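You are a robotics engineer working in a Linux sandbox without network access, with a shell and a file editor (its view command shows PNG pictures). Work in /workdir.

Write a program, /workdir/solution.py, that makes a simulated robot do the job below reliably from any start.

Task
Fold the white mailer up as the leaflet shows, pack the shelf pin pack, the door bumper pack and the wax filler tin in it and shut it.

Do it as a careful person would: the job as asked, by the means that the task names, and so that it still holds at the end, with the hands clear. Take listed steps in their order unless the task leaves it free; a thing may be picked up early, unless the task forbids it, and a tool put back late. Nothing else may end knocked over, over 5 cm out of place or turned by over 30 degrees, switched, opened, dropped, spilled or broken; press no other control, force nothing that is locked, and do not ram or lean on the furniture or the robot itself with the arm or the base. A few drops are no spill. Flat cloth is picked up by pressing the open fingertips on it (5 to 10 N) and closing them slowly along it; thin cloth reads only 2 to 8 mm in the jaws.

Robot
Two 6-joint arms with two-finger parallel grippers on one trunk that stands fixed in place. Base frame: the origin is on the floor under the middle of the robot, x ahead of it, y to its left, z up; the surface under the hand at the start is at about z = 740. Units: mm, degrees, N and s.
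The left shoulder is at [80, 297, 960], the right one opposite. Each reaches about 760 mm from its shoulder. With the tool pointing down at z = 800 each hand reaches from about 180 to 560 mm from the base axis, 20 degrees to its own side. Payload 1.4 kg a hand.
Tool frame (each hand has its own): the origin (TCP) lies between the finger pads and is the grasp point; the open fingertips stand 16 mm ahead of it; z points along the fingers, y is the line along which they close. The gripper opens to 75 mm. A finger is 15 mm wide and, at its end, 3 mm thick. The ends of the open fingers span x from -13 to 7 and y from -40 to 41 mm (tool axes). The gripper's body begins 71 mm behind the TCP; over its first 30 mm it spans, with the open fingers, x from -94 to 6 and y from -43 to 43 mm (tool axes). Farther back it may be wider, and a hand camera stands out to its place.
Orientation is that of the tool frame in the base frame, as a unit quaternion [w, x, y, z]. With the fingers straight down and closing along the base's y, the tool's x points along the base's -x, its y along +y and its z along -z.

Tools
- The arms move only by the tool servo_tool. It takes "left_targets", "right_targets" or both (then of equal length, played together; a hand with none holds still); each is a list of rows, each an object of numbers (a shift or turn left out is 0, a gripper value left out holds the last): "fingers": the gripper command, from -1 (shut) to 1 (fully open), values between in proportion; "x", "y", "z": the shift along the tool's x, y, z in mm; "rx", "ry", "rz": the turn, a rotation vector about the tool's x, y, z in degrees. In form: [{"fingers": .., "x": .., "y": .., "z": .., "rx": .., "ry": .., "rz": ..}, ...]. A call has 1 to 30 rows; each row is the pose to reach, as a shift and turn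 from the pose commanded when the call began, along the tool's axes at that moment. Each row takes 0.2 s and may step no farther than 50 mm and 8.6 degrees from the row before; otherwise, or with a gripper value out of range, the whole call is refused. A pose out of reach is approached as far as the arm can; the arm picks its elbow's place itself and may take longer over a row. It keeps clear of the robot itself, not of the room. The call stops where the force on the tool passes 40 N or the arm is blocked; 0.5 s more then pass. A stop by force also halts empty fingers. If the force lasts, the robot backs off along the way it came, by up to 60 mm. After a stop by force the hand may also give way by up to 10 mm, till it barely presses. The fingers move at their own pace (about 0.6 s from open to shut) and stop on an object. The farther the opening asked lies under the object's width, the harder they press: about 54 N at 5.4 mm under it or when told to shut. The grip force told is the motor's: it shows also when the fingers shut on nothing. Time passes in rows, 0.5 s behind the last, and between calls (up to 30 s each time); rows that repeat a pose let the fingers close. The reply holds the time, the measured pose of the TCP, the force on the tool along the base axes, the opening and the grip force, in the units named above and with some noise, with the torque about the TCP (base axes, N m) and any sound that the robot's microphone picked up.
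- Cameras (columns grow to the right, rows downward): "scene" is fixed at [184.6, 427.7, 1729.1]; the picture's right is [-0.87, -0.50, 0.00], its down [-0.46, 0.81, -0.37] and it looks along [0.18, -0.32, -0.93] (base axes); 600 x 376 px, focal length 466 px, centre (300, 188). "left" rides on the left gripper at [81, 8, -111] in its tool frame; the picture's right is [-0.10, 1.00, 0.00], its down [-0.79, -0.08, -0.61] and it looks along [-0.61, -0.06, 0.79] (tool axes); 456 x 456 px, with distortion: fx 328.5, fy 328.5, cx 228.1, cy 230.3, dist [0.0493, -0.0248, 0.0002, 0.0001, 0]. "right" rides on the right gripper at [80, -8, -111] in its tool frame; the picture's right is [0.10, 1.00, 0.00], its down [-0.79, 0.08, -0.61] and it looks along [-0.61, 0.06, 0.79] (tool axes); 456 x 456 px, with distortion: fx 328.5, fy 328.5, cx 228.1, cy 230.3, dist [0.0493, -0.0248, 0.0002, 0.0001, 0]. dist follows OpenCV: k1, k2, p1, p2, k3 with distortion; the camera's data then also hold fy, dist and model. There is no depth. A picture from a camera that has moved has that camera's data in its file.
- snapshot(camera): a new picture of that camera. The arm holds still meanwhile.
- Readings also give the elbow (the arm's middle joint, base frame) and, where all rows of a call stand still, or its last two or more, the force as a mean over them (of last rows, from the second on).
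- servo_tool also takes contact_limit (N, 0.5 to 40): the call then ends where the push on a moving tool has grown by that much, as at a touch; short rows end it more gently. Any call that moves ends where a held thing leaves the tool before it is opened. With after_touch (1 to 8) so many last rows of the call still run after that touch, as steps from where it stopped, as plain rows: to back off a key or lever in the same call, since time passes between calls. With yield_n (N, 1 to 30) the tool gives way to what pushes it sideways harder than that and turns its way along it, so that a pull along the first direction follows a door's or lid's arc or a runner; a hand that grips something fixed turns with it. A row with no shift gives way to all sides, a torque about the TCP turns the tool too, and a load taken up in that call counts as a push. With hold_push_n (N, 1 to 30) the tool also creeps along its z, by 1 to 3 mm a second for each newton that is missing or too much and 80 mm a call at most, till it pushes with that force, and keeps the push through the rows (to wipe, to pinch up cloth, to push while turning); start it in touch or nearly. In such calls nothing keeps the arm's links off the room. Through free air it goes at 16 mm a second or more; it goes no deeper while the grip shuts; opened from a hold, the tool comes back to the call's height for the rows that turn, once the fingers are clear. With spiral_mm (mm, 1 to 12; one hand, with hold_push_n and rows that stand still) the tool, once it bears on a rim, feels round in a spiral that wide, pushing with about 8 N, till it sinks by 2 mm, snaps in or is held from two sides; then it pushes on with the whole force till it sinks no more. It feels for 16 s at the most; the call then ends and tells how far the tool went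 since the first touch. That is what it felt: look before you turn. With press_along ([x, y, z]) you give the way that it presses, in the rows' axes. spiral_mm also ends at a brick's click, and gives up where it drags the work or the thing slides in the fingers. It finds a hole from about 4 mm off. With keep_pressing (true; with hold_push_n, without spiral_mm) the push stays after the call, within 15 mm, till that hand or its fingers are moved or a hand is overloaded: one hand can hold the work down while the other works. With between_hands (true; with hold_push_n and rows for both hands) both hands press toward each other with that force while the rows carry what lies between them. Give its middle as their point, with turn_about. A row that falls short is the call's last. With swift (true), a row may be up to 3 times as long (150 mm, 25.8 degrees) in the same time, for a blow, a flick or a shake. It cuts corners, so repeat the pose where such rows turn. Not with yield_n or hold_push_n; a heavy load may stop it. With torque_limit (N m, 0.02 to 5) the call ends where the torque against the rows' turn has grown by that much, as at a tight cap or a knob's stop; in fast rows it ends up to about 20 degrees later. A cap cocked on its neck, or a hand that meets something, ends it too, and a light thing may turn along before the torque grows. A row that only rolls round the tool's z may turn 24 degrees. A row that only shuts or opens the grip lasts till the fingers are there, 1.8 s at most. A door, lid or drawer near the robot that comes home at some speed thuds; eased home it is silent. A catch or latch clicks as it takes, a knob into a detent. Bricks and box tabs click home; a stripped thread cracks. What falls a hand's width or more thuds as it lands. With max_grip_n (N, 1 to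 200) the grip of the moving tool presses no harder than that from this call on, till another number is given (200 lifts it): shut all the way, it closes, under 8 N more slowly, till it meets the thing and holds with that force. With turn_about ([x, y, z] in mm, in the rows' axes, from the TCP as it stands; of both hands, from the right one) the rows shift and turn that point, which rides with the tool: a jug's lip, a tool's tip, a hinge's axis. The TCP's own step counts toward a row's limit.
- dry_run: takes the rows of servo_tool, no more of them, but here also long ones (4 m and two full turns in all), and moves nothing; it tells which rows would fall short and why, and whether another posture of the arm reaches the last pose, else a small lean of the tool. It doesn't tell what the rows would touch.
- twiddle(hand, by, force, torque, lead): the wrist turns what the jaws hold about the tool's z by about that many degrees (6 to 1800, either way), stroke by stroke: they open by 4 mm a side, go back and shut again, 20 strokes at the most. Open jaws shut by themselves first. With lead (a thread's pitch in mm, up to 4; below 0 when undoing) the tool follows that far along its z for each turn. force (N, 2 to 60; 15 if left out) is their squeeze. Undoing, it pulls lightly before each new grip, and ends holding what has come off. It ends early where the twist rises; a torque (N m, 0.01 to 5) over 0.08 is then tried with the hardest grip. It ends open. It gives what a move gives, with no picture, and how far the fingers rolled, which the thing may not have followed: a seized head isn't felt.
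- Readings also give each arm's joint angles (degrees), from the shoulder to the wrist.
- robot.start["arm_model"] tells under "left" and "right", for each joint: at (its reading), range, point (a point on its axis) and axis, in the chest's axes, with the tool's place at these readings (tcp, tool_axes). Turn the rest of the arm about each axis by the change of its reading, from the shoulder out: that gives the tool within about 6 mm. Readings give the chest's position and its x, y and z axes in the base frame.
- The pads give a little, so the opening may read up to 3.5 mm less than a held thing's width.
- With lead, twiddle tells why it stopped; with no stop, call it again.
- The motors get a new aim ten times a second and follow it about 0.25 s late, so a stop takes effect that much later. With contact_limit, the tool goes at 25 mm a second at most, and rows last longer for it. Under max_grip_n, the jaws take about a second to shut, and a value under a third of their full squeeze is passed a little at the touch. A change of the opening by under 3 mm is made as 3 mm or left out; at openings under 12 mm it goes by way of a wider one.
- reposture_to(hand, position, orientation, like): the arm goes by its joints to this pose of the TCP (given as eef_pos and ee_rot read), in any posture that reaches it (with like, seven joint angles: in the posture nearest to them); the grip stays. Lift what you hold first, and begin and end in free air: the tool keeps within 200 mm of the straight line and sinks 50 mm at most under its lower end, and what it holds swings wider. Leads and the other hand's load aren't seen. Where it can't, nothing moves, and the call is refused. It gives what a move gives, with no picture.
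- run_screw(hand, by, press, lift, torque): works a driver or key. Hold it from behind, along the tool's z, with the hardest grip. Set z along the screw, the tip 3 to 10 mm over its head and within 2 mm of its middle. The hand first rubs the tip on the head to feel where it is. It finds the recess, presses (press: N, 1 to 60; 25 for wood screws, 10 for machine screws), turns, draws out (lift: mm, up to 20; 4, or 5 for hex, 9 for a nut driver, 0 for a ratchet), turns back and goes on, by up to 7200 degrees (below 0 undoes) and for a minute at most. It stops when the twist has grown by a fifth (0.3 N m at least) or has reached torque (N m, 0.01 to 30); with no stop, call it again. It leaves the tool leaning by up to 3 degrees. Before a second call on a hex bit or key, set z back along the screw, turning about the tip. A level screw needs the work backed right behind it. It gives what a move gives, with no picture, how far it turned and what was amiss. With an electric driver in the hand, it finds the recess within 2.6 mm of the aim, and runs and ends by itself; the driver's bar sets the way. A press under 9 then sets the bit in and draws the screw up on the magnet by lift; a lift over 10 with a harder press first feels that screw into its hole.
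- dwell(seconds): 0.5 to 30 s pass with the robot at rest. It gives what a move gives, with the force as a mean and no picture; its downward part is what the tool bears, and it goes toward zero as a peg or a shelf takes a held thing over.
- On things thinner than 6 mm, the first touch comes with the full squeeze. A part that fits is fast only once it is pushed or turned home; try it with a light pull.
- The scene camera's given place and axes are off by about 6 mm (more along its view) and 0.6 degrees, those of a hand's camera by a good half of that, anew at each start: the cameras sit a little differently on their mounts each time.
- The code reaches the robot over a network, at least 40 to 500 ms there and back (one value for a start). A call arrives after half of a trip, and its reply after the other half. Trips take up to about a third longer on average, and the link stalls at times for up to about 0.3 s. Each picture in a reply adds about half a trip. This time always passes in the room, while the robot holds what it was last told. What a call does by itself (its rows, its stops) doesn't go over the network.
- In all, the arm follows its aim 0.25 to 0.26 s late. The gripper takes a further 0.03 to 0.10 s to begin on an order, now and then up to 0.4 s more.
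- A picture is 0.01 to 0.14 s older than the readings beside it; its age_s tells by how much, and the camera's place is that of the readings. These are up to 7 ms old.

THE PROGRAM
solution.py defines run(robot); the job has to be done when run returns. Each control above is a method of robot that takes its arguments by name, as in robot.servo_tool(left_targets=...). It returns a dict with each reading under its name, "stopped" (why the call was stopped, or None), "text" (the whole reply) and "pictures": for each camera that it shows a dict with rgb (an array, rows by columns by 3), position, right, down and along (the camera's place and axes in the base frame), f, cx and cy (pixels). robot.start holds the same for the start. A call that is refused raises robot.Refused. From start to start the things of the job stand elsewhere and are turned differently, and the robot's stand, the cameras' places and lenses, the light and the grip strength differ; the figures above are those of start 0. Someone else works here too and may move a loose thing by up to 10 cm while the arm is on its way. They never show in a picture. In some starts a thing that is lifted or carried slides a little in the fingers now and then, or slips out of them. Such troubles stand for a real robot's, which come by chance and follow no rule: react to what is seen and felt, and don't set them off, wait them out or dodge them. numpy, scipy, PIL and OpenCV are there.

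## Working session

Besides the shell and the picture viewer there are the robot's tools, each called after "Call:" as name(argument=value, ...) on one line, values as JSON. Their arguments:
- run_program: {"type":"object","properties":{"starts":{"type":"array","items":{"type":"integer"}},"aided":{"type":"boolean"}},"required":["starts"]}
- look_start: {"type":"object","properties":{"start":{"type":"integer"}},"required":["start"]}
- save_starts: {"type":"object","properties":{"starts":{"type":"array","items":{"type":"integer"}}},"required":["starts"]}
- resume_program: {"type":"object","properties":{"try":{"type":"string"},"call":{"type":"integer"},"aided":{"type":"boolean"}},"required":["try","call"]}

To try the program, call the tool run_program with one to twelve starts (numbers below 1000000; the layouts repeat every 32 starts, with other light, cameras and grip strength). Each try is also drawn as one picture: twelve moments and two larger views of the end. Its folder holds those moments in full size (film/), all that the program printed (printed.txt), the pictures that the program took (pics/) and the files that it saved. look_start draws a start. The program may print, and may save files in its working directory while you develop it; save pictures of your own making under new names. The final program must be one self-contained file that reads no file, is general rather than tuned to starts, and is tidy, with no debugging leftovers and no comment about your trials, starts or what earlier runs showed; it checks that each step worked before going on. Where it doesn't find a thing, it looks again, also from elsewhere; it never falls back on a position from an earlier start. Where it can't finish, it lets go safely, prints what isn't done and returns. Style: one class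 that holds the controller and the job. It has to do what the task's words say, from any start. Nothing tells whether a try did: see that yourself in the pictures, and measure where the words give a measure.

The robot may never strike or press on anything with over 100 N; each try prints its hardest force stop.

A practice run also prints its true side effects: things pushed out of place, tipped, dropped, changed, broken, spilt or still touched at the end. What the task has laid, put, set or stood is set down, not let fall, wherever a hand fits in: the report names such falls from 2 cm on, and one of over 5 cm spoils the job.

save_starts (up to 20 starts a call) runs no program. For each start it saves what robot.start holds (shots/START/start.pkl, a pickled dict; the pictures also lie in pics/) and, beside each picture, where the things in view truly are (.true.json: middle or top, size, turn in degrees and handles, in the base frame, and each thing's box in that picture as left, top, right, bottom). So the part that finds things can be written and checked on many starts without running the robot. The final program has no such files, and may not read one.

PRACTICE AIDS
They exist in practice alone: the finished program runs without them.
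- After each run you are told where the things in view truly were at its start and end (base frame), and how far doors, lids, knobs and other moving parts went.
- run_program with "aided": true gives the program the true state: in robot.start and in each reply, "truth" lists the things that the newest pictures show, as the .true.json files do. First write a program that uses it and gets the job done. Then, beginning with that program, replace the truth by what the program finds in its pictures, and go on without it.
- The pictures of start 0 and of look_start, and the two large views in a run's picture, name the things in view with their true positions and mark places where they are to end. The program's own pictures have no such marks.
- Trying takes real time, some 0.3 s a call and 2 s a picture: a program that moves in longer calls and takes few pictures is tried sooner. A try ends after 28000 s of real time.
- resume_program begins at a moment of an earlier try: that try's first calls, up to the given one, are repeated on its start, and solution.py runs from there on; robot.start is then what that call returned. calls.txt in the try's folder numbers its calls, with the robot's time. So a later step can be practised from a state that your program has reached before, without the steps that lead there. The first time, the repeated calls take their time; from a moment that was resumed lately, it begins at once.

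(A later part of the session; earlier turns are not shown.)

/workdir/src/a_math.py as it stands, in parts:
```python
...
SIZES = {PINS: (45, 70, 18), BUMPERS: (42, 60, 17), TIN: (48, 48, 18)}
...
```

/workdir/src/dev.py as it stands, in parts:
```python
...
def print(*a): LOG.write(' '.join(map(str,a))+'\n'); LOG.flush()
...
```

Call:
run_program(starts=[32,39,40,45,52,61], aided=true)

```text
start 32: the program ran to its end; ended at 313 s after 229 calls; force stops 0; side effects: none; picture: runs/051_start32/film.png
truly, at the start (base frame, mm): white mailer middle [386.0, 249.0, 741.0], turned -96.0 degrees; shelf pin pack middle [338.0, -136.0, 749.0], turned 88.0 degrees; white mailer inside top [390.0, 249.0, 743.0], turned -96.0 degrees; door bumper pack middle [306.0, 1.0, 748.0], turned -98.0 degrees; wax filler tin middle [428.0, -44.0, 749.0], turned 5.0 degrees; white mailer front wall middle [293.0, 259.0, 741.0], turned to 0.0 degrees (shut 90.0, open 0.0); spin cap middle [270.0, -395.0, 755.0], turned 0.0 degrees; spin cap middle [270.0, -461.0, 755.0], turned 0.0 degrees; white mailer right front ear middle [281.0, 142.0, 741.0], turned to -0.0 degrees (shut 90.0, open 0.0); white mailer left front ear middle [306.0, 376.0, 741.0], turned to -0.0 degrees (shut 90.0, open 0.0); blue square tile middle [285.0, -300.0, 745.0], turned -90.0 degrees; white mailer right outer wall middle [373.0, 124.0, 741.0], turned to 0.0 degrees (shut 90.0, open 0.0); yellow square tile middle [363.0, -300.0, 745.0], turned -90.0 degrees; white mailer left outer wall middle [399.0, 375.0, 741.0], turned to 0.0 degrees (shut 90.0, open 0.0); white mailer right wall top middle [369.0, 88.0, 741.0], turned to 0.0 degrees (shut 90.0, open 0.0); white mailer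 back wall middle [479.0, 240.0, 741.0], turned to -0.0 degrees (shut 90.0, open 0.0)
truly, at the end (base frame, mm): white mailer middle [418.0, 174.0, 742.0], turned -16.0 degrees; shelf pin pack middle [338.0, -136.0, 749.0], turned 88.0 degrees; white mailer inside top [419.0, 178.0, 743.0], turned -16.0 degrees; door bumper pack middle [466.0, -131.0, 748.0], turned -67.0 degrees; wax filler tin middle [405.0, -129.0, 749.0], turned -3.0 degrees; white mailer front wall middle [393.0, 84.0, 742.0], turned to 0.0 degrees (shut 90.0, open 0.0); white mailer left front ear middle [280.0, 116.0, 742.0], turned to 0.0 degrees (shut 90.0, open 0.0); white mailer left outer wall middle [297.0, 208.0, 742.0], turned to 0.0 degrees (shut 90.0, open 0.0); white mailer right front ear middle [506.0, 53.0, 742.0], turned to 0.0 degrees (shut 90.0, open 0.0); white mailer left wall top middle [262.0, 218.0, 742.0], turned to -0.0 degrees (shut 90.0, open 0.0); white mailer right outer wall middle [539.0, 140.0, 742.0], turned to 0.0 degrees (shut 90.0, open 0.0); spin cap middle [270.0, -395.0, 755.0], turned 0.0 degrees; white mailer left inner wall middle [228.0, 227.0, 742.0], turned to 0.0 degrees (shut 90.0, open 0.0); white mailer back wall middle [443.0, 265.0, 742.0], turned to -0.0 degrees (shut 90.0, open 0.0); spin cap middle [270.0, -461.0, 755.0], turned 0.0 degrees; white mailer left back ear middle [330.0, 295.0, 742.0], turned to 0.0 degrees (shut 90.0, open 0.0)
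truly, parts that move: white mailer front wall turns from 90 (shut) to 0 (open) degrees: 0 at the start, 0 to 0.9 on the way, 0 at the end; white mailer right front ear turns from 90 (shut) to 0 (open) degrees: -0 at the start, -0 to -0 on the way, 0 at the end; white mailer left front ear turns from 90 (shut) to 0 (open) degrees: -0 at the start, -0 to -0 on the way, 0 at the end; white mailer right outer wall turns from 90 (shut) to 0 (open) degrees: 0 at the start, 0 to 0 on the way, 0 at the end; white mailer left outer wall turns from 90 (shut) to 0 (open) degrees: 0 at the start, 0 to 0 on the way, 0 at the end; white mailer right wall top turns from 90 (shut) to 0 (open) degrees: 0 at the start, 0 to 0 on the way, 0 at the end; white mailer back wall turns from 90 (shut) to 0 (open) degrees: -0 at the start, -0 to -0 on the way, -0 at the end; white mailer left wall top turns from 90 (shut) to 0 (open) degrees: 0 at the start, 0 to 0 on the way, -0 at the end

start 39: the program ran to its end; ended at 80 s after 49 calls; force stops 0; side effects: wj mailer lid is still touched; picture: runs/051_start39/film.png
truly, at the start (base frame, mm): white mailer middle [521.0, 139.0, 741.0], turned 40.0 degrees; shelf pin pack middle [424.0, -130.0, 749.0], turned 85.0 degrees; white mailer inside top [518.0, 142.0, 743.0], turned 40.0 degrees; door bumper pack middle [589.0, -86.0, 748.0], turned -136.0 degrees; wax filler tin middle [267.0, -66.0, 749.0], turned 30.0 degrees; spin cap middle [320.0, -461.0, 755.0], turned 0.0 degrees; spin cap middle [320.0, -395.0, 755.0], turned 0.0 degrees; white mailer left lid wing middle [319.0, 215.0, 741.0], turned to 0.0 degrees (shut 90.0, open 0.0); white mailer left back ear middle [371.0, 135.0, 741.0], turned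 to 0.0 degrees (shut 90.0, open 0.0); white mailer left wall top middle [396.0, 36.0, 741.0], turned to 0.0 degrees (shut 90.0, open 0.0); white mailer left outer wall middle [423.0, 58.0, 741.0], turned to 0.0 degrees (shut 90.0, open 0.0); white mailer left inner wall middle [369.0, 13.0, 741.0], turned to 0.0 degrees (shut 90.0, open 0.0); white mailer lid middle [402.0, 282.0, 741.0], turned to -0.0 degrees (shut 90.0, open 0.0); blue square tile middle [335.0, -300.0, 745.0], turned -90.0 degrees; white mailer back wall middle [461.0, 211.0, 741.0], turned to -0.0 degrees (shut 90.0, open 0.0); white mailer tuck flap middle [345.0, 351.0, 741.0], turned to -0.0 degrees (shut 90.0, open 0.0)
truly, at the end (base frame, mm): white mailer middle [521.0, 139.0, 742.0], turned 40.0 degrees; shelf pin pack middle [424.0, -130.0, 749.0], turned 85.0 degrees; white mailer inside top [518.0, 142.0, 743.0], turned 40.0 degrees; door bumper pack middle [589.0, -86.0, 748.0], turned -136.0 degrees; white mailer left lid wing middle [320.0, 216.0, 742.0], turned to 0.0 degrees (shut 90.0, open 0.0); white mailer lid middle [402.0, 283.0, 741.0], turned to 0.0 degrees (shut 90.0, open 0.0); white mailer right outer wall middle [618.0, 219.0, 742.0], turned to 0.0 degrees (shut 90.0, open 0.0); white mailer front wall middle [581.0, 67.0, 742.0], turned to 0.0 degrees (shut 90.0, open 0.0); white mailer right front ear middle [671.0, 142.0, 742.0], turned to 0.0 degrees (shut 90.0, open 0.0); white mailer left back ear middle [371.0, 136.0, 742.0], turned to 0.0 degrees (shut 90.0, open 0.0); white mailer tuck flap middle [346.0, 351.0, 742.0], turned to 0.0 degrees (shut 90.0, open 0.0); white mailer back wall middle [461.0, 212.0, 742.0], turned to -0.0 degrees (shut 90.0, open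 0.0); white mailer right wall top middle [646.0, 242.0, 742.0], turned to -0.0 degrees (shut 90.0, open 0.0); white mailer right back ear middle [553.0, 285.0, 742.0], turned to 0.0 degrees (shut 90.0, open 0.0); white mailer right inner wall middle [673.0, 264.0, 742.0], turned to -0.0 degrees (shut 90.0, open 0.0); white mailer right lid wing middle [484.0, 351.0, 742.0], turned to 0.0 degrees (shut 90.0, open 0.0)
truly, parts that move: white mailer left lid wing turns from 90 (shut) to 0 (open) degrees: 0 at the start, 0 to 0 on the way, 0 at the end; white mailer left back ear turns from 90 (shut) to 0 (open) degrees: 0 at the start, 0 to 0 on the way, 0 at the end; white mailer left wall top turns from 90 (shut) to 0 (open) degrees: 0 at the start, 0 to 0 on the way, 0 at the end; white mailer left outer wall turns from 90 (shut) to 0 (open) degrees: 0 at the start, 0 to 0 on the way, 0 at the end; white mailer left inner wall turns from 90 (shut) to 0 (open) degrees: 0 at the start, 0 to 0 on the way, 0 at the end; white mailer lid turns from 90 (shut) to 0 (open) degrees: -0 at the start, -0 to -0 on the way, 0 at the end; white mailer back wall turns from 90 (shut) to 0 (open) degrees: -0 at the start, -0 to -0 on the way, -0 at the end; white mailer tuck flap turns from 90 (shut) to 0 (open) degrees: -0 at the start, -0 to -0 on the way, 0 at the end

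start 40: the program ran to its end; ended at 102 s after 60 calls; force stops 0; side effects: none; picture: runs/051_start40/film.png
truly, at the start (base frame, mm): white mailer middle [546.0, 96.0, 741.0], turned 24.0 degrees; shelf pin pack middle [578.0, -115.0, 749.0], turned 97.0 degrees; white mailer inside top [544.0, 100.0, 743.0], turned 24.0 degrees; door bumper pack middle [357.0, -129.0, 748.0], turned -51.0 degrees; wax filler tin middle [366.0, -211.0, 749.0], turned -95.0 degrees; black liner middle [500.0, -285.0, 747.0], turned 0.0 degrees; blue square tile middle [385.0, -400.0, 745.0], turned -90.0 degrees; black liner middle [500.0, -330.0, 747.0], turned 0.0 degrees; white mailer left inner wall middle [365.0, 17.0, 741.0], turned to 0.0 degrees (shut 90.0, open 0.0); white mailer left front ear middle [475.0, -36.0, 741.0], turned to -0.0 degrees (shut 90.0, open 0.0); yellow square tile middle [463.0, -400.0, 745.0], turned -90.0 degrees; white mailer left back ear middle [401.0, 134.0, 741.0], turned to 0.0 degrees (shut 90.0, open 0.0); white mailer left wall top middle [398.0, 31.0, 741.0], turned to 0.0 degrees (shut 90.0, open 0.0); white mailer left lid wing middle [374.0, 225.0, 741.0], turned to 0.0 degrees (shut 90.0, open 0.0); white mailer left outer wall middle [431.0, 46.0, 741.0], turned to 0.0 degrees (shut 90.0, open 0.0); yellow square tile middle [541.0, -400.0, 745.0], turned -90.0 degrees
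truly, at the end (base frame, mm): white mailer middle [456.0, 141.0, 742.0], turned 7.0 degrees; shelf pin pack middle [578.0, -115.0, 749.0], turned 97.0 degrees; door bumper pack middle [357.0, -129.0, 748.0], turned -51.0 degrees; wax filler tin middle [366.0, -211.0, 749.0], turned -95.0 degrees; white mailer left lid wing middle [326.0, 313.0, 742.0], turned to 0.1 degrees (shut 90.0, open 0.0); white mailer lid middle [432.0, 326.0, 741.0], turned to 0.0 degrees (shut 90.0, open 0.0); white mailer front wall middle [467.0, 48.0, 742.0], turned to 0.1 degrees (shut 90.0, open 0.0); white mailer right outer wall middle [581.0, 157.0, 742.0], turned to 0.0 degrees (shut 90.0, open 0.0); white mailer right front ear middle [584.0, 64.0, 742.0], turned to 0.0 degrees (shut 90.0, open 0.0); white mailer left back ear middle [327.0, 218.0, 742.0], turned to 0.1 degrees (shut 90.0, open 0.0); white mailer back wall middle [444.0, 234.0, 742.0], turned to -0.0 degrees (shut 90.0, open 0.0); white mailer tuck flap middle [421.0, 414.0, 742.0], turned to 0.0 degrees (shut 90.0, open 0.0); white mailer right wall top middle [616.0, 161.0, 742.0], turned to -0.0 degrees (shut 90.0, open 0.0); white mailer right back ear middle [560.0, 247.0, 742.0], turned to 0.1 degrees (shut 90.0, open 0.0); white mailer right inner wall middle [651.0, 166.0, 742.0], turned to 0.0 degrees (shut 90.0, open 0.0); white mailer right lid wing middle [537.0, 340.0, 742.0], turned to 0.1 degrees (shut 90.0, open 0.0)
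truly, parts that move: white mailer left inner wall turns from 90 (shut) to 0 (open) degrees: 0 at the start, 0 to 0 on the way, 0 at the end; white mailer left front ear turns from 90 (shut) to 0 (open) degrees: -0 at the start, -0 to -0 on the way, 0 at the end; white mailer left back ear turns from 90 (shut) to 0 (open) degrees: 0 at the start, 0 to 0.1 on the way, 0.1 at the end; white mailer left wall top turns from 90 (shut) to 0 (open) degrees: 0 at the start, 0 to 0 on the way, 0 at the end; white mailer left lid wing turns from 90 (shut) to 0 (open) degrees: 0 at the start, 0 to 0.1 on the way, 0.1 at the end; white mailer left outer wall turns from 90 (shut) to 0 (open) degrees: 0 at the start, 0 to 0 on the way, 0 at the end; white mailer tuck flap turns from 90 (shut) to 0 (open) degrees: -0 at the start, -0 to -0 on the way, 0 at the end; white mailer lid turns from 90 (shut) to 0 (open) degrees: -0 at the start, -0 to -0 on the way, 0 at the end

start 45: the program ran to its end; ended at 316 s after 210 calls; force stops 0; side effects: none; picture: runs/051_start45/film.png
truly, at the start (base frame, mm): white mailer middle [445.0, 102.0, 741.0], turned -90.0 degrees; shelf pin pack middle [454.0, -191.0, 749.0], turned 59.0 degrees; white mailer inside top [449.0, 102.0, 743.0], turned -90.0 degrees; door bumper pack middle [672.0, -137.0, 748.0], turned 171.0 degrees; wax filler tin middle [756.0, -98.0, 749.0], turned 145.0 degrees; white mailer front wall middle [352.0, 102.0, 741.0], turned to 0.0 degrees (shut 90.0, open 0.0); white mailer right front ear middle [353.0, -16.0, 741.0], turned to -0.0 degrees (shut 90.0, open 0.0); white mailer left front ear middle [352.0, 219.0, 741.0], turned to -0.0 degrees (shut 90.0, open 0.0); white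 mailer right outer wall middle [446.0, -24.0, 741.0], turned to 0.0 degrees (shut 90.0, open 0.0); white mailer left outer wall middle [445.0, 228.0, 741.0], turned to 0.0 degrees (shut 90.0, open 0.0); white mailer right inner wall middle [446.0, -95.0, 741.0], turned to 0.0 degrees (shut 90.0, open 0.0); white mailer right wall top middle [446.0, -60.0, 741.0], turned to 0.0 degrees (shut 90.0, open 0.0); white mailer left wall top middle [445.0, 264.0, 741.0], turned to 0.0 degrees (shut 90.0, open 0.0); white mailer back wall middle [539.0, 102.0, 741.0], turned to -0.0 degrees (shut 90.0, open 0.0); white mailer left inner wall middle [444.0, 299.0, 741.0], turned to 0.0 degrees (shut 90.0, open 0.0); white mailer right back ear middle [538.0, -15.0, 741.0], turned to 0.0 degrees (shut 90.0, open 0.0)
truly, at the end (base frame, mm): white mailer middle [423.0, 160.0, 742.0], turned -15.0 degrees; shelf pin pack middle [454.0, -191.0, 749.0], turned 59.0 degrees; white mailer inside top [424.0, 164.0, 743.0], turned -15.0 degrees; door bumper pack middle [672.0, -137.0, 748.0], turned 171.0 degrees; wax filler tin middle [756.0, -98.0, 749.0], turned 145.0 degrees; white mailer front wall middle [399.0, 70.0, 743.0], turned to 2.0 degrees (shut 90.0, open 0.0); white mailer left front ear middle [286.0, 100.0, 743.0], turned to 0.0 degrees (shut 90.0, open 0.0); white mailer left outer wall middle [301.0, 192.0, 741.0], turned to -0.4 degrees (shut 90.0, open 0.0); white mailer right front ear middle [513.0, 41.0, 743.0], turned to 0.7 degrees (shut 90.0, open 0.0); white mailer left wall top middle [266.0, 201.0, 741.0], turned to 0.0 degrees (shut 90.0, open 0.0); white mailer right outer wall middle [545.0, 128.0, 742.0], turned to 0.0 degrees (shut 90.0, open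 0.0); white mailer back wall middle [447.0, 251.0, 742.0], turned to -0.0 degrees (shut 90.0, open 0.0); white mailer left inner wall middle [232.0, 210.0, 741.0], turned to -0.0 degrees (shut 90.0, open 0.0); white mailer left back ear middle [332.0, 280.0, 742.0], turned to 0.0 degrees (shut 90.0, open 0.0); white mailer right wall top middle [579.0, 119.0, 742.0], turned to -0.0 degrees (shut 90.0, open 0.0); white mailer right back ear middle [560.0, 220.0, 742.0], turned to 0.0 degrees (shut 90.0, open 0.0)
truly, parts that move: white mailer front wall turns from 90 (shut) to 0 (open) degrees: 0 at the start, -0.5 to 2.3 on the way, 2 at the end; white mailer right front ear turns from 90 (shut) to 0 (open) degrees: -0 at the start, -0 to 0.8 on the way, 0.7 at the end; white mailer left front ear turns from 90 (shut) to 0 (open) degrees: -0 at the start, -0 to -0 on the way, 0 at the end; white mailer right outer wall turns from 90 (shut) to 0 (open) degrees: 0 at the start, 0 to 0 on the way, 0 at the end; white mailer left outer wall turns from 90 (shut) to 0 (open) degrees: 0 at the start, -0.4 to 0 on the way, -0.4 at the end; white mailer right inner wall turns from 90 (shut) to 0 (open) degrees: 0 at the start, 0 to 0 on the way, 0 at the end; white mailer right wall top turns from 90 (shut) to 0 (open) degrees: 0 at the start, 0 to 0 on the way, -0 at the end; white mailer left wall top turns from 90 (shut) to 0 (open) degrees: 0 at the start, 0 to 0 on the way, 0 at the end

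start 52: the program ran to its end; ended at 87 s after 47 calls; force stops 0; side effects: wj mailer left side is still touched; picture: runs/051_start52/film.png
truly, at the start (base frame, mm): white mailer middle [349.0, 124.0, 741.0], turned -113.0 degrees; shelf pin pack middle [578.0, -256.0, 749.0], turned -59.0 degrees; white mailer inside top [353.0, 123.0, 743.0], turned -113.0 degrees; door bumper pack middle [556.0, -160.0, 748.0], turned -69.0 degrees; wax filler tin middle [365.0, -166.0, 749.0], turned 169.0 degrees; black liner middle [400.0, -285.0, 747.0], turned 0.0 degrees; black liner middle [400.0, -330.0, 747.0], turned 0.0 degrees; white mailer front wall middle [263.0, 161.0, 741.0], turned to 0.0 degrees (shut 90.0, open 0.0); white mailer right front ear middle [218.0, 53.0, 741.0], turned to -0.0 degrees (shut 90.0, open 0.0); white mailer right outer wall middle [300.0, 9.0, 741.0], turned to 0.0 degrees (shut 90.0, open 0.0); white mailer right inner wall middle [272.0, -57.0, 741.0], turned to 0.0 degrees (shut 90.0, open 0.0); white mailer back wall middle [436.0, 87.0, 741.0], turned to -0.0 degrees (shut 90.0, open 0.0); yellow square tile middle [363.0, -400.0, 745.0], turned -90.0 degrees; white mailer left front ear middle [311.0, 269.0, 741.0], turned to -0.0 degrees (shut 90.0, open 0.0); blue square tile middle [285.0, -400.0, 745.0], turned -90.0 degrees; white mailer left outer wall middle [399.0, 240.0, 741.0], turned to 0.0 degrees (shut 90.0, open 0.0)
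truly, at the end (base frame, mm): white mailer middle [422.0, 170.0, 742.0], turned -38.0 degrees; shelf pin pack middle [578.0, -256.0, 749.0], turned -59.0 degrees; white mailer inside top [424.0, 173.0, 743.0], turned -38.0 degrees; door bumper pack middle [556.0, -160.0, 748.0], turned -69.0 degrees; wax filler tin middle [365.0, -166.0, 749.0], turned 169.0 degrees; white mailer left wall top middle [295.0, 270.0, 742.0], turned to 0.1 degrees (shut 90.0, open 0.0); white mailer left outer wall middle [323.0, 248.0, 741.0], turned to -0.0 degrees (shut 90.0, open 0.0); white mailer right back ear middle [572.0, 171.0, 742.0], turned to 0.0 degrees (shut 90.0, open 0.0); white mailer left inner wall middle [267.0, 292.0, 742.0], turned to 0.0 degrees (shut 90.0, open 0.0); white mailer right outer wall middle [521.0, 92.0, 742.0], turned to 0.0 degrees (shut 90.0, open 0.0); white mailer right wall top middle [549.0, 70.0, 742.0], turned to 0.3 degrees (shut 90.0, open 0.0); white mailer left front ear middle [272.0, 170.0, 742.0], turned to 0.0 degrees (shut 90.0, open 0.0); white mailer back wall middle [480.0, 244.0, 742.0], turned to -0.0 degrees (shut 90.0, open 0.0); white mailer left back ear middle [387.0, 316.0, 742.0], turned to 0.0 degrees (shut 90.0, open 0.0); white mailer right inner wall middle [577.0, 48.0, 742.0], turned to 0.1 degrees (shut 90.0, open 0.0); white mailer right lid wing middle [621.0, 252.0, 742.0], turned to 0.0 degrees (shut 90.0, open 0.0)
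truly, parts that move: white mailer front wall turns from 90 (shut) to 0 (open) degrees: 0 at the start, 0 to 0 on the way, 0 at the end; white mailer right front ear turns from 90 (shut) to 0 (open) degrees: -0 at the start, -0 to -0 on the way, -0 at the end; white mailer right outer wall turns from 90 (shut) to 0 (open) degrees: 0 at the start, 0 to 0 on the way, 0 at the end; white mailer right inner wall turns from 90 (shut) to 0 (open) degrees: 0 at the start, 0 to 0.1 on the way, 0.1 at the end; white mailer back wall turns from 90 (shut) to 0 (open) degrees: -0 at the start, -0 to -0 on the way, -0 at the end; white mailer left front ear turns from 90 (shut) to 0 (open) degrees: -0 at the start, -0 to -0 on the way, 0 at the end; white mailer left outer wall turns from 90 (shut) to 0 (open) degrees: 0 at the start, 0 to 0 on the way, -0 at the end; white mailer left inner wall turns from 90 (shut) to 0 (open) degrees: 0 at the start, 0 to 0 on the way, 0 at the end

start 61: the program ran to its end; ended at 1055 s after 534 calls; force stops 1, the hardest at 41 N; side effects: wj tile11 was pushed out of place; wj mailer right back ear is still touched; wj mailer left side is still touched; wj mailer left inner is still touched; wj mailer left roll is still touched; picture: runs/051_start61/film.png
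truly, at the start (base frame, mm): white mailer middle [462.0, 302.0, 741.0], turned -123.0 degrees; shelf pin pack middle [681.0, -37.0, 749.0], turned -171.0 degrees; white mailer inside top [465.0, 300.0, 743.0], turned -123.0 degrees; door bumper pack middle [489.0, 47.0, 748.0], turned 53.0 degrees; wax filler tin middle [456.0, -56.0, 749.0], turned 19.0 degrees; white mailer right front ear middle [320.0, 253.0, 741.0], turned to -0.0 degrees (shut 90.0, open 0.0); spin cap middle [370.0, -411.0, 755.0], turned 0.0 degrees; spin cap middle [370.0, -345.0, 755.0], turned 0.0 degrees; white mailer right outer wall middle [393.0, 196.0, 741.0], turned to 0.0 degrees (shut 90.0, open 0.0); white mailer right wall top middle [374.0, 166.0, 741.0], turned to 0.0 degrees (shut 90.0, open 0.0); white mailer right inner wall middle [355.0, 136.0, 741.0], turned to 0.0 degrees (shut 90.0, open 0.0); white mailer front wall middle [383.0, 353.0, 741.0], turned to 0.0 degrees (shut 90.0, open 0.0); blue square tile middle [385.0, -250.0, 745.0], turned -90.0 degrees; white mailer right back ear middle [476.0, 153.0, 741.0], turned to 0.0 degrees (shut 90.0, open 0.0); yellow square tile middle [463.0, -250.0, 745.0], turned -90.0 degrees; white mailer back wall middle [541.0, 251.0, 741.0], turned to -0.0 degrees (shut 90.0, open 0.0)
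truly, at the end (base frame, mm): white mailer middle [417.0, 186.0, 743.0], turned -92.0 degrees; shelf pin pack middle [681.0, -37.0, 749.0], turned -171.0 degrees; white mailer inside top [421.0, 186.0, 744.0], turned -92.0 degrees; door bumper pack middle [393.0, -122.0, 756.0], turned 112.0 degrees; wax filler tin middle [505.0, -128.0, 758.0], turned 9.0 degrees; white mailer right back ear middle [450.0, 94.0, 776.0], turned to 88.6 degrees (shut 90.0, open 0.0); white mailer left outer wall middle [420.0, 279.0, 776.0], turned to 90.0 degrees (shut 90.0, open 0.0); white mailer left inner wall middle [420.0, 273.0, 778.0], turned to 111.0 degrees (shut 90.0, open 0.0); white mailer left wall top middle [419.0, 276.0, 809.0], turned to 69.1 degrees (shut 90.0, open 0.0); white mailer left front ear middle [386.0, 277.0, 774.0], turned to 89.6 degrees (shut 90.0, open 0.0); white mailer right outer wall middle [413.0, 60.0, 743.0], turned to 0.6 degrees (shut 90.0, open 0.0); white mailer right front ear middle [380.0, 98.0, 773.0], turned to 90.9 degrees (shut 90.0, open 0.0); white mailer right lid wing middle [482.0, 77.0, 869.0], turned to -0.5 degrees (shut 90.0, open 0.0); white mailer right wall top middle [412.0, 24.0, 743.0], turned to 0.2 degrees (shut 90.0, open 0.0); white mailer back wall middle [480.0, 184.0, 777.0], turned to 86.6 degrees (shut 90.0, open 0.0); white mailer left lid wing middle [488.0, 290.0, 870.0], turned to 0.2 degrees (shut 90.0, open 0.0)
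truly, parts that move: white mailer right front ear turns from 90 (shut) to 0 (open) degrees: -0 at the start, -44 to 153.6 on the way, 90.9 at the end; white mailer right outer wall turns from 90 (shut) to 0 (open) degrees: 0 at the start, -2 to 1.1 on the way, 0.6 at the end; white mailer right wall top turns from 90 (shut) to 0 (open) degrees: 0 at the start, -0.6 to 0.9 on the way, 0.2 at the end; white mailer right inner wall turns from 90 (shut) to 0 (open) degrees: 0 at the start, 0 to 52.8 on the way, 26.3 at the end; white mailer front wall turns from 90 (shut) to 0 (open) degrees: 0 at the start, 0 to 152.3 on the way, 89.8 at the end; white mailer right back ear turns from 90 (shut) to 0 (open) degrees: 0 at the start, 0 to 156.4 on the way, 88.6 at the end; white mailer back wall turns from 90 (shut) to 0 (open) degrees: -0 at the start, -0.4 to 91.2 on the way, 86.6 at the end; white mailer left front ear turns from 90 (shut) to 0 (open) degrees: -0 at the start, -44 to 154.1 on the way, 89.6 at the end
```

```bash
cd /workdir; for n in 39 40 52; do echo "#### $n"; cut -c1-220 runs/051_start$n/log.txt | tail -8; done; for n in 32 45; do echo "#### $n"; cut -c1-180 runs/051_start$n/log.txt | head -42; done
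```

```text
#### 39
== clear [40] t=66
== turn [40] t=66
[44] look drag 0.96 
  [46] !! stopped in row 4 (right hand): the arm was blocked (hand on something  
  File stream:472 < play:439 < drag:1010 < step_turn:1286 < run:1709
Trouble('stopped in row 4 (right hand): the arm was blocked (hand on something outside); the commanded pose is now the measured one')
[49] last l [-63 188 0] e[0 0 0] F[-1 0 0] g0.0/0
[49] last r [64 -27 9] e[0 0 0] F[-1 0 0] g0.0/0
#### 40
[41] look drag 0.99 
[51] look drag 0.95  B(455,140,7,0)
[55] look drag 0.96 
  [57] !! stopped in row 4 (right hand): the arm was blocked (hand on something  
  File stream:472 < play:439 < drag:1010 < step_turn:1286 < run:1709
Trouble('stopped in row 4 (right hand): the arm was blocked (hand on something outside); the commanded pose is now the measured one')
[60] last l [-65 186 0] e[0 0 0] F[1 0 0] g0.0/0
[60] last r [65 -29 6] e[0 0 0] F[1 1 0] g0.0/0
#### 52
== clear [35] t=58
== turn [35] t=58
[39] look drag 0.97 
  [44] !! stopped in row 4 (right hand): the arm was blocked (hand on something  
  File stream:472 < play:439 < move_both:503 < close_in:547 < drag:1012 < step_turn:1286 < run:1709
Trouble('stopped in row 4 (right hand): the arm was blocked (hand on something outside); the commanded pose is now the measured one')
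[47] last l [-97 -101 -2] e[0 0 0] F[0 0 1] g0.0/10 B(422,170,-38,0)
[47] last r [-112 168 8] e[0 0 0] F[-1 0 1] g0.0/10
#### 32
== calibrate [0] t=0
[2] look calibrate 0.98 e[0.7 5.3 0.3]  B(386,249,-96,0)
[33] look calibrate 0.98 e[0.6 5.1 0.3] 
  bias [2.1 1.7 0. ] L [-0.8 -0.1  0.7 -1.1 -1.7 -0.6] R [-0.6  0.9 -0.   3.6 -3.7  1.5]
[35] sight shel [ 341. -132.   88.] e[1. 2. 0.]
[35] sight door [309.   4.  82.] e[1. 1. 0.]
[35] sight wax  [431. -40.   0.] e[ 1.  2. -0.]
== clear [35] t=46
[35] fetch door bumper pack to (np.float64(468.833984375), -125.0) by [(172, 6)] 
[37] sight door [308.   4.  82.] e[-0.  1.  0.]
[42] gripped r [256 -53 2] e[2 0 -3] F[0 0 1] g40.8/15
[49] down r [366 118 4] e[1 -1 -1] F[1 -2 2] g40.8/15
[54] sight door [ 469. -127.  114.] e[1. 2. 1.]
[54] fetch wax filler tin to (np.float64(408.833984375), -125.0) by [(np.float64(-144.97689710312724), 24)] 
[56] sight wax  [430. -40.   0.] e[-0.  2. -0.]
[61] gripped r [285 73 2] e[2 -2 -3] F[0 0 2] g47.0/16
[66] down r [371 58 2] e[1 -4 -3] F[1 0 1] g47.0/16
[71] sight wax  [ 406. -126.    0.] e[-1.  1.  0.]
== turn [71] t=98
[75] look drag 0.97 
[85] look drag 0.99  B(398,192,-35,0)
[89] look drag 0.95 
[99] look drag 0.99  B(415,181,-22,0)
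[103] look drag 0.96 
[113] look drag 0.99  B(412,172,-18,0)
[117] look drag 0.96 
[127] look drag 0.99  B(411,166,-15,0)
== front [128] t=164
[131] look pinch_up 1.00 
[140] pinched [0.  0.1] l [-35 -94 0] e[0 -3 -1] F[-1 0 13] g61.2/9
[141] tilted l [-34 -68 1] e[1 13 -24] F[-2 -1 10] g0.0/42 B(411,162,-15,0)
[147] look pinch_up 1.00 front=1(+1~2)  B(413,166,-15,0)
[151] look pinch_up 1.00 
[160] pinched [-0.1 -0.2] l [-37 -95 0] e[-2 -5 -1] F[1 -1 14] g62.9/6
[161] tilted l [-36 -68 2] e[-1 13 -23] F[-3 0 4] g1.9/0 B(412,161,-15,0)
[167] look pinch_up 1.00 front=1(+1~2)  B(414,165,-15,0)
[171] look pinch_up 1.00 
[180] pinched [ 0.2 -0.1] l [-35 -96 0] e[0 -5 -1] F[1 -1 13] g61.9/8 front:1
[181] tilted l [-34 -68 0] e[1 13 -24] F[1 0 9] g0.0/6 B(413,160,-14,0) front:0
[187] look pinch_up 1.00 front=2(+2~2)  B(415,163,-15,0)
[191] look pinch_up 1.00 
[200] pinched [1.1 1.1] l [-32 -92 1] e[3 -2 0] F[1 1 14] g0.0/42 B(414,159,-15,0)
#### 45
== calibrate [0] t=0
[2] look calibrate 0.99 e[12.8 -5.6  0.9]  B(445,102,-90,0)
[35] look calibrate 0.99 e[12.7 -5.6  0.9] 
  bias [ 3.3 -2.1  0. ] L [-0.3  0.5 -0.2  0.9 -0.2  2.4] R [ 0.3  0.4  0.2 -1.5 -0.   2.1]
[37] sight shel [ 459. -191.   60.] e[2. 2. 1.]
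[37] sight door [ 675. -137.  170.] e[-0.  2. -1.]
[37] sight wax  [757. -97.   0.] e[-2.  3.  0.]
== clear [37] t=52
== turn [37] t=52
[41] look drag 0.95 
[51] look drag 0.95  B(443,169,-35,0)
[55] look drag 0.92 
[65] look drag 0.95  B(438,172,-25,0)
[69] look drag 0.91 
[79] look drag 0.96  B(432,169,-21,0)
[83] look drag 0.91 
[93] look drag 0.96  B(428,166,-18,0)
[97] look drag 0.93 
[107] look drag 0.96  B(423,164,-15,0)
== front [108] t=148
[111] look pinch_up 0.94 e[ 0.  -2.2  0.5] 
[120] pinched [-1.4 -2.3] l [-35 -93 -2] e[0 -3 -3] F[2 -1 13] g65.4/10
[121] tilted l [-36 -65 -2] e[-1 17 -28] F[-2 -1 7] g0.0/42 B(422,159,-15,0) front:1
[127] look pinch_up 0.98 front=1(+1~2)  B(423,163,-15,0)
[131] look pinch_up 0.96 
[140] pinched [-1.2 -1.9] l [-34 -94 -2] e[1 -3 -3] F[0 -2 14] g64.6/10
[141] tilted l [-35 -71 5] e[0 10 -20] F[0 0 8] g20.6/0 B(423,161,-15,0) front:0
[147] look pinch_up 0.96 front=1(+1~2)  B(424,163,-15,0)
[151] look pinch_up 0.94 
[160] pinched [-1.3 -1.3] l [-34 -96 -1] e[1 -5 -2] F[-1 -1 12] g61.6/7 front:1
[161] tilted l [-34 -69 -1] e[1 12 -26] F[-1 0 7] g0.0/13 B(422,157,-14,0)
[167] look pinch_up 0.98 front=1(+1~2)  B(423,163,-15,0)
[171] look pinch_up 0.96 e[-0.2 -2.1  0.8] 
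[180] pinched [-1.3 -1.9] l [-36 -94 -2] e[-1 -4 -3] F[2 -1 12] g61.6/8
[181] tilted l [-36 -71 3] e[-1 10 -21] F[0 -1 8] g14.8/0 B(422,160,-14,0) front:0
[187] look pinch_up 0.97 front=1(+1~2) 
[191] look pinch_up 0.94 
[200] pinched [-1.3 -2. ] l [-36 -94 -2] e[-1 -3 -3] F[1 -2 12] g64.4/10
[201] tilted l [-36 -69 3] e[-1 13 -23] F[1 0 6] g11.6/0 B(422,158,-15,0) front:2
[207] look pinch_up 0.95 front=3(+1~2)  B(423,160,-15,0)
  File crease:1106 < stand_up:1127 < step_front:1290 < run:1709
Trouble('the front flap takes no crease')
```

```bash
cd /workdir && cut -c1-170 runs/051_start61/log.txt
```

```text
== calibrate [0] t=0
[2] look calibrate 0.98 e[3.1 5.6 0.2]  B(462,302,-123,0)
[33] look calibrate 0.98 e[2.8 5.2 0.2] 
  bias [ 1.2 -1.7  0. ] L [-0.5  0.3 -0.1  0.6 -1.   1.9] R [-0.3  0.6  0.3  1.4 -1.8  3.3]
[35] sight shel [682. -36.  10.] e[-0.  3.  1.]
[35] sight door [491.  47.  54.] e[1. 2. 1.]
[35] sight wax  [458. -54.   0.] e[ 1.  4. -0.]
== clear [35] t=61
[35] fetch door bumper pack to (np.float64(328.15289306640625), -125.0) by [] 
[37] sight door [491.  46.  52.] e[ 1.  1. -1.]
[40] drawn r [455 109 9] e[16 -7 -8] F[-1 0 0] g0.0/0
[45] sight door [482.  36.  52.] e[-0.  1. -2.]
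[45] fetch door bumper pack to (np.float64(398.15289306640625), -125.0) by [(142, 30)] 
[47] sight door [481.  39.  54.] e[-1.  4.  0.]
[52] gripped r [211 164 1] e[0 2 -4] F[5 -1 1] g40.8/15
[59] down r [385 177 13] e[-3 -1 8] F[3 -2 12] g40.8/16
[64] sight door [ 409. -115.  112.] e[16.  8.  1.]
[64] fetch wax filler tin to (np.float64(508.15289306640625), -125.0) by [(np.float64(-148.2801846921758), 24)] 
[66] sight wax  [459. -54.   0.] e[ 2.  4. -0.]
[70] gripped r [297 190 0] e[1 -1 -5] F[1 0 2] g47.2/18
[76] down r [332 269 15] e[2 -2 10] F[1 -1 8] g47.2/18
[81] sight wax  [ 510. -125.    0.] e[ 4.  5. -0.]
== turn [81] t=151
[85] look drag 0.96 
[96] look drag 0.99  B(402,208,-41,0)
[101] look drag 0.91 
[111] look drag 0.96  B(412,188,-25,0)
[115] look drag 0.94 
[125] look drag 0.98  B(412,173,-16,0)
[129] look drag 0.95 
[139] look drag 0.97  B(410,165,-13,0)
== front [140] t=256
[143] look pinch_up 0.97 
[154] pinched [2.  0.9] l [-33 -94 1] e[2 -4 1] F[-1 -2 14] g64.6/10
[155] tilted l [-32 -69 8] e[3 12 -18] F[-1 0 11] g15.0/0 B(411,163,-13,0) front:6
[161] look pinch_up 0.97 front=7(+1~2) 
[165] look pinch_up 0.97 
[176] pinched [2.  1.4] l [-33 -95 2] e[2 -4 1] F[1 -2 15] g61.6/12 front:7
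[177] tilted l [-34 -82 25] e[1 -1 0] F[-3 -1 18] g61.2/8 front:55
[183] look pinch_up 0.96 front=28(+1~2)  front:28
[187] look pinch_up 0.95 
[194] pinched [2.3 5.9] l [-38 -91 4] e[-3 -4 1] F[0 -2 14] g60.4/7
[195] tilted l [-39 -71 29] e[-4 0 -1] F[-3 0 18] g52.4/10 front:93
[201] look pinch_up 0.95 front=52(+0~2)  front:52
[204] gripped l [-37 -77 27] e[-2 4 -2] F[1 -1 0] g2.2/36 front:53
[205] over l [-35 -33 30] e[2 0 15] F[-4 -2 11] g4.2/37 B(414,169,-13,6) rfe:-14 front:145 back:6 lfe:-14
[211] look stand_up 0.94 front=91(+0~2) rfe=-2(+19~2)FIX lfe=-22(-0~12)  B(412,165,-13,0) rfe:-22 front:90 back:-0 lfe:-22
== carry [211] t=396
[214] gripped l [-36 -59 34] e[-1 1 -2] F[0 0 1] g2.2/36 front:92
[219] look step_carry 0.92 e[0.7 2.2 0. ] lfe=-26(-4~12)  B(380,169,-90,0) front:90
== front_ears [219] t=414
[222] look hold_down 0.91 e[1.  2.  0.1] lfe=-24(-2~12) 
[228] look twist_in 0.92 lfe=-20(+0~12)? 
[230] gripped l [122 -75 37] e[0 -2 -3] F[1 0 2] g2.2/31 front:89
[231] over l [58 -47 38] e[-1 0 -2] F[2 1 -2] g2.2/31 rfe:154
[237] look twist_in 0.84 rfe=93(+1~2) lfe=1(+0~3)?  rfe:92
[241] look twist_in 0.89 e[1.  2.4 0.2] lfe=-0(+21~3)FIX 
[245] look twist_in 0.95 e[0.9 2.3 0.2] 
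[247] gripped l [-125 -78 35] e[-3 -4 -4] F[0 0 1] g2.2/30
[248] over l [-52 -45 39] e[7 2 -1] F[2 3 -1] g2.2/30 ro:-2 lfe:154
[254] look twist_in 0.87 lfe=93(+1~2)  lfe:92
== crease_sides [254] t=493
[260] look pinch_up 0.87 e[ 3.   0.1 -0.1]  B(379,167,-90,0) ro:-0
[271] pinched [3.1 2.5] l [197 32 3] e[3 -1 2] F[2 1 14] g66.2/11
[272] tilted l [182 30 27] e[-1 -3 -1] F[0 0 18] g61.2/13 ri:52
[278] look pinch_up 0.88 e[ 2.8 -0.2 -0.4] ri=26(+0~12)  B(379,170,-90,0) ri:26
[282] look pinch_up 0.90 front=87(-3~2) ri=27(+1~2) 
[285] look pinch_up 0.89 front=86(-4~2) 
[296] pinched [1.6 1. ] l [-195 29 1] e[-1 -4 0] F[-2 1 14] g67.8/11
[297] tilted l [-171 29 10] e[12 -4 -19] F[-1 -2 10] g19.6/0 B(379,173,-91,0)
[303] look pinch_up 0.92 front=86(-4~2) li=0(+0~2) 
[307] look pinch_up 0.94 front=85(-4~4) ri=23(+0~6)? 
[318] pinched [1.9 0.9] l [-196 30 1] e[-2 -3 0] F[-1 1 14] g67.2/11
[319] tilted l [-169 30 11] e[14 -3 -19] F[0 1 12] g20.6/0 li:2
[325] look pinch_up 0.90 e[ 1.4  2.6 -0.4] front=84(-6~4)FIX ri=23(+0~7)? li=2(-0~2) 
[329] look pinch_up 0.90 front=86(-4~2) ri=23(+0~7)? 
[338] pinched [1.7 1.1] l [-198 30 1] e[-3 -3 1] F[-1 0 14] g64.0/14
[339] tilted l [-184 30 27] e[-1 -3 -1] F[-2 -2 18] g61.2/6 li:55
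[345] look pinch_up 0.90 e[ 1.5  2.6 -0.3] front=84(-6~2)FIX ri=22(+0~7)? li=28(+0~2)  li:28
== back_ears [345] t=669
[349] look pinch_up 0.93 e[ 2.   0.7 -0.3] ri=26(+0~2) 
[358] pinched [3.1 3. ] l [119 96 3] e[4 1 2] F[1 1 15] g55.2/11 rbe:2
[359] tilted l [108 95 23] e[1 -1 0] F[1 0 16] g52.2/11 rbe:49
[365] look pinch_up 0.92 e[2.4 0.1 0.5] rbe=24(-0~2)  B(378,175,-91,0) rbe:24
[369] look pinch_up 0.92 e[2.6 1.4 0.5] 
[376] pinched [2.9 6.2] l [117 92 5] e[4 -4 2] F[3 0 16] g54.8/8
[377] tilted l [98 91 26] e[-1 -4 -2] F[0 1 16] g49.0/8 rbe:90
[383] look pinch_up 0.91 e[ 2.5 -0.2  0.2] rbe=50(+1~2)  B(377,177,-91,0) rbe:50
[386] gripped l [96 96 24] e[-6 0 -1] F[1 0 -1] g2.2/37 B(378,179,-91,0) rbe:63
[387] over l [67 92 12] e[0 -3 0] F[1 1 5] g2.2/37 B(376,182,-91,0) rbe:156
[393] look stand_up 0.92 rbe=93(+1~2)  B(378,180,-91,0) rbe:92
[397] look pinch_up 0.92 
[408] pinched [1.6 1. ] l [-115 89 1] e[0 -6 -1] F[-2 0 17] g61.0/12
[409] tilted l [-96 90 9] e[13 -6 -15] F[-1 -1 10] g18.8/0 lbe:4
[415] look pinch_up 0.89 lbe=2(-1~2)  B(378,177,-91,0)
[419] look pinch_up 0.90 ri=24(+0~6)? 
[430] pinched [1.4 0.1] l [-117 90 1] e[-3 -6 0] F[-2 0 18] g56.0/12
[431] tilted l [-108 90 22] e[0 -5 -1] F[-1 -4 16] g52.8/10 lbe:52
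[437] look pinch_up 0.88 ri=23(+0~7)? lbe=26(+0~2)  B(377,179,-92,0) lbe:26
[441] look pinch_up 0.90 ri=23(+0~7)? 
[448] pinched [1.6 4.4] l [-115 98 3] e[-3 3 0] F[-2 -1 18] g52.0/8
[449] tilted l [-96 100 25] e[2 4 -2] F[-3 -1 16] g48.4/7 lbe:92
[455] look pinch_up 0.93 front=84(-6~2)FIX ri=23(+0~7)? lbe=52(+0~2)  B(373,178,-90,0) lbe:51
[458] gripped l [-101 92 21] e[5 -4 -2] F[-1 0 2] g2.2/37 lbe:53
[459] over l [-65 91 16] e[3 -1 5] F[-4 -4 9] g2.2/37 B(375,170,-89,1) lbe:153
[465] look stand_up 0.89 ri=23(+0~7)? lbe=92(+1~2)  B(375,177,-90,0) lbe:91
== back [465] t=914
[468] look hold_down 0.76 e[-0.3  2.3  0.1] ri=27(+0~2) 
[474] look raise_back 0.94  B(375,180,-90,0)
[476] gripped l [-90 89 25] e[-1 -3 -2] F[1 3 2] g2.0/59 lbe:89
[477] raised 80 l [-90 48 37] e[-1 -3 -3] F[0 2 2] g2.0/59 B(372,181,-89,1) back:64
[483] look raise_back 0.93 back=31(+0~2)  back:30
[486] look raise_back 0.98 ri=28(+1~15) 
[488] gripped l [-90 71 37] e[0 -3 -2] F[0 0 0] g2.0/59
[489] raised 46 l [-91 30 28] e[-1 -4 -2] F[-2 1 1] g2.0/59 B(368,183,-87,0) back:91
== hand_over [489] t=963
[494] look step_hand_over 0.78 e[ 0.8  2.1 -0.4] ri=27(+0~2)? 
[496] gripped r [89 38 31] e[0 2 0] F[2 -1 2] g2.0/59 rbe:90
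[500] held r [88 35 30] e[-1 -2 -3] F[-1 1 10] g2.0/59 B(409,184,-90,0) back:87
== left_lift [500] t=984
[504] look lift_side 0.77 
[506] gripped l [-192 -3 22] e[3 -3 0] F[-1 0 0] g2.2/30 lt:2 li:31
[507] lifted (104, 24) l [-97 -3 107] e[-7 -3 -1] F[-2 -3 -1] g2.2/31 back:88 lo:78 li:26
== left_roll [511] t=1011
[513] look roll_side 0.70 e[ 2.6 -0.3  0.1] lo=41(+0~6)? li=29(-1~4)  back:87 lo:42 li:29
[515] rolled l [-81 29 34] e[0 5 6] F[0 1 2] g28.2/2 B(411,184,-91,0) rbe:89 lfe:90 lo:90 lt:10 li:140
  [516] !! stopped in row 7 (left hand): the held thing left the tool; the comman 
  [517] !! stopped in row 2 (left hand): the held thing left the tool; the comman 
[519] shut l [-92 30 27] e[-2 6 9] F[1 -3 10] g8.2/46 B(413,185,-92,0) lt:58 li:122
[524] 12 l [-88 33 20] e[4 2 2] F[-1 -4 16] g13.2/1 lt:70 li:106
[525] 20 l [-90 32 20] e[1 1 1] F[-1 -3 23] g8.4/60 li:111
[526] 25 l [-91 30 17] e[1 -1 -2] F[0 -4 26] g8.4/59
[527] 29 l [-91 28 14] e[0 -3 -5] F[-1 -5 28] g8.4/59
[528] 32 l [-91 27 13] e[0 -5 -5] F[0 -5 30] g8.4/59
[529] 35 l [-91 27 13] e[0 -5 -5] F[-1 -7 31] g8.4/59
[530] 38 l [-92 25 12] e[0 -7 -7] F[0 -6 34] g8.4/59
  [531] !! stopped in row 6 (left hand): the force on the tool passed its limit a 
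  File stream:472 < play:439 < move_both:503 < move:507 < roll_side:1248 < step_left_roll:1334 < run:1709
Trouble('stopped in row 6 (left hand): the force on the tool passed its limit at 41 N (the readings are from after the stop); the commanded pose is now the measured one')
[534] last l [-92 37 24] e[0 0 0] F[-1 1 3] g8.4/59 B(417,186,-92,1)
[534] last r [86 43 35] e[0 0 0] F[0 2 1] g2.0/59
```

```bash
cd /workdir
cat > t22.py <<'E'
from off import *
for n in range(32):
    T=[t for g in glob.glob(f'/workdir/shots/{n}/pics/*.true.json') for t in json.load(open(g))['things']]
    o={(t['name'][:7],*t['centre'][:2],*t['size']) for t in T if not t['name'].startswith('white') and t['name'] not in SIZES}
    o=sorted(o,key=lambda t:-t[2])[:2]; th={t['name']:t for t in T}
    print(n,*o,'items ymin',min(th[k]['centre'][1] for k in SIZES if k in th))
E
python3 t22.py | cut -c1-140; grep -A14 "rolled" runs/045*/log.txt | cut -c1-150
```

```text
0 ('black l', 400.0, -185.0, 215.0, 15.0, 14.0) items ymin -136.0
1 items ymin -133.0
2 ('black l', 450.0, -235.0, 215.0, 15.0, 14.0) ('black l', 450.0, -280.0, 215.0, 15.0, 14.0) items ymin -170.0
3 items ymin -118.0
4 ('yellow ', 463.0, -300.0, 47.0, 47.0, 10.0) ('blue sq', 385.0, -300.0, 47.0, 47.0, 10.0) items ymin -123.0
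5 ('yellow ', 363.0, -300.0, 47.0, 47.0, 10.0) ('blue sq', 519.0, -300.0, 47.0, 47.0, 10.0) items ymin -115.0
6 ('black l', 400.0, -185.0, 215.0, 15.0, 14.0) items ymin -57.0
7 ('black l', 450.0, -185.0, 215.0, 15.0, 14.0) ('black l', 450.0, -230.0, 215.0, 15.0, 14.0) items ymin -130.0
8 ('black l', 500.0, -285.0, 215.0, 15.0, 14.0) ('black l', 500.0, -330.0, 215.0, 15.0, 14.0) items ymin -211.0
9 ('black l', 550.0, -285.0, 215.0, 15.0, 14.0) ('blue sq', 435.0, -400.0, 47.0, 47.0, 10.0) items ymin -201.0
10 ('black l', 500.0, -335.0, 215.0, 15.0, 14.0) ('black l', 500.0, -380.0, 215.0, 15.0, 14.0) items ymin -257.0
11 ('black l', 400.0, -285.0, 215.0, 15.0, 14.0) items ymin -186.0
12 ('black l', 450.0, -185.0, 215.0, 15.0, 14.0) ('black l', 450.0, -230.0, 215.0, 15.0, 14.0) items ymin -113.0
13 items ymin -191.0
14 ('yellow ', 491.0, -300.0, 47.0, 47.0, 10.0) ('blue sq', 335.0, -300.0, 47.0, 47.0, 10.0) items ymin -90.0
15 ('spin ca', 370.0, -395.0, 36.0, 36.0, 31.0) ('spin ca', 370.0, -461.0, 36.0, 36.0, 31.0) items ymin -159.0
16 ('blue sq', 335.0, -350.0, 47.0, 47.0, 10.0) ('spin ca', 320.0, -445.0, 36.0, 36.0, 31.0) items ymin -196.0
17 ('yellow ', 463.0, -400.0, 47.0, 47.0, 10.0) ('blue sq', 385.0, -400.0, 47.0, 47.0, 10.0) items ymin -158.0
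18 ('black l', 500.0, -235.0, 215.0, 15.0, 14.0) items ymin -177.0
19 ('black l', 500.0, -285.0, 215.0, 15.0, 14.0) ('black l', 500.0, -330.0, 215.0, 15.0, 14.0) items ymin -225.0
20 ('black l', 400.0, -285.0, 215.0, 15.0, 14.0) ('black l', 400.0, -330.0, 215.0, 15.0, 14.0) items ymin -256.0
21 ('blue sq', 385.0, -250.0, 47.0, 47.0, 10.0) ('spin ca', 370.0, -345.0, 36.0, 36.0, 31.0) items ymin -85.0
22 ('black l', 450.0, -235.0, 215.0, 15.0, 14.0) items ymin -131.0
23 ('black l', 400.0, -235.0, 215.0, 15.0, 14.0) items ymin -174.0
24 items ymin -223.0
25 items ymin -210.0
26 ('spin ca', 420.0, -395.0, 36.0, 36.0, 31.0) ('spin ca', 420.0, -461.0, 36.0, 36.0, 31.0) items ymin -119.0
27 ('yellow ', 413.0, -350.0, 47.0, 47.0, 10.0) ('blue sq', 335.0, -350.0, 47.0, 47.0, 10.0) items ymin -95.0
28 ('black l', 450.0, -335.0, 215.0, 15.0, 14.0) ('black l', 450.0, -380.0, 215.0, 15.0, 14.0) items ymin -234.0
29 ('yellow ', 463.0, -250.0, 47.0, 47.0, 10.0) ('blue sq', 385.0, -250.0, 47.0, 47.0, 10.0) items ymin -37.0
30 ('black l', 400.0, -285.0, 215.0, 15.0, 14.0) ('black l', 400.0, -330.0, 215.0, 15.0, 14.0) items ymin -222.0
31 ('blue sq', 335.0, -300.0, 47.0, 47.0, 10.0) ('yellow ', 413.0, -300.0, 47.0, 47.0, 10.0) items ymin -122.0
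[259] rolled l [-80  29  32] e[1 5 5] F[1 0 3] g29.2/0 lfe:90 lo:90 lt:10 li:139
  [260] !! stopped in row 7 (left hand): the held thing left the tool; the commanded pose is now the measured one 
[262] shut l [-90  27  20] e[0 3 3] F[1 0 3] g8.1/35 B(415, 192, -93, 0) lt:58 li:122
[264] relaxed [ 0.6 -1.5  0.1] l [-89  28  22] e[0 0 0] F[-1 -1 -1] g8.1/36
[266] open l [-88  28  20] e[2 0 3] F[ 0 -4  8] g15.5/1 B(415, 193, -93, 0) lt:53 li:120
[267] 12 err 47 l [-89  28  19] e[0 0 1] F[ 2 -4 16] g9.2/2 lt:59
[268] 20 err 73 l [-88  28  17] e[1 0 0] F[ 2 -6 22] g9.2/2 lt:72 li:108
  [269] !!  click, click
[269] 25 err 87 l [-88  26  15] e[ 1 -2 -2] F[ 2 -5 26] g9.2/2 lt:80 li:100
== right_lift [273] t=618
[274] locate  rfe:86 rbe:84
[275] look right inner (model 23) 
[278] (96, 30) r [195  -4  18] e[ 0 -4 -4] F[1 0 2] g29.2/0
[279] gripped r [193  -3  18] e[-2 -3 -3] F[1 0 1] g2.2/33 B(415, 192, -93, 0) ri:30 rt:3
[280] lifted r [110  -4 105] e[14 -4 -3] F[ 6 -3 -1] g2.2/33 B(416, 192, -93, 0) rfe:88 ri:25 ro:71 rbe:88
--
[293] rolled r [80 28 33] e[-1  4  6] F[-1  0  4] g29.6/1 rfe:90 ri:138 rt:10 ro:90 rbe:90
  [294] !! stopped in row 7 (right hand): the held thing left the tool; the commanded pose is now the measured one 
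[296] shut r [90 27 22] e[0 3 5] F[ 0 -1  8] g8.1/38 B(385, 120, -90, 0) ri:122 rt:58
[298] relaxed [-0.1 -1.1 -0.6] r [89 28 24] e[0 0 0] F[ 2 -1  0] g8.1/38
[300] open r [87 28 20] e[-2  0  4] F[0 0 1] g14.4/0 rt:51
  [301] !! stopped in row 6 (right hand): the held thing left the tool; the commanded pose is now the measured one 
[302] 12 err 63 r [90 29 18] e[1 1 2] F[-1 -1 16] g9.6/2 B(386, 121, -89, 0) ri:119 rt:60
[303] 20 err 95 r [91 30 16] e[2 2 0] F[-1 -3 22] g9.6/2 ri:107 rt:73
  [304] !!  click, click
[304] 25 err 113 r [92 29 14] e[ 3  1 -3] F[ 0 -5 26] g9.6/2 ri:100 rt:80 back:89
== end [308] t=686
[309] last 
```

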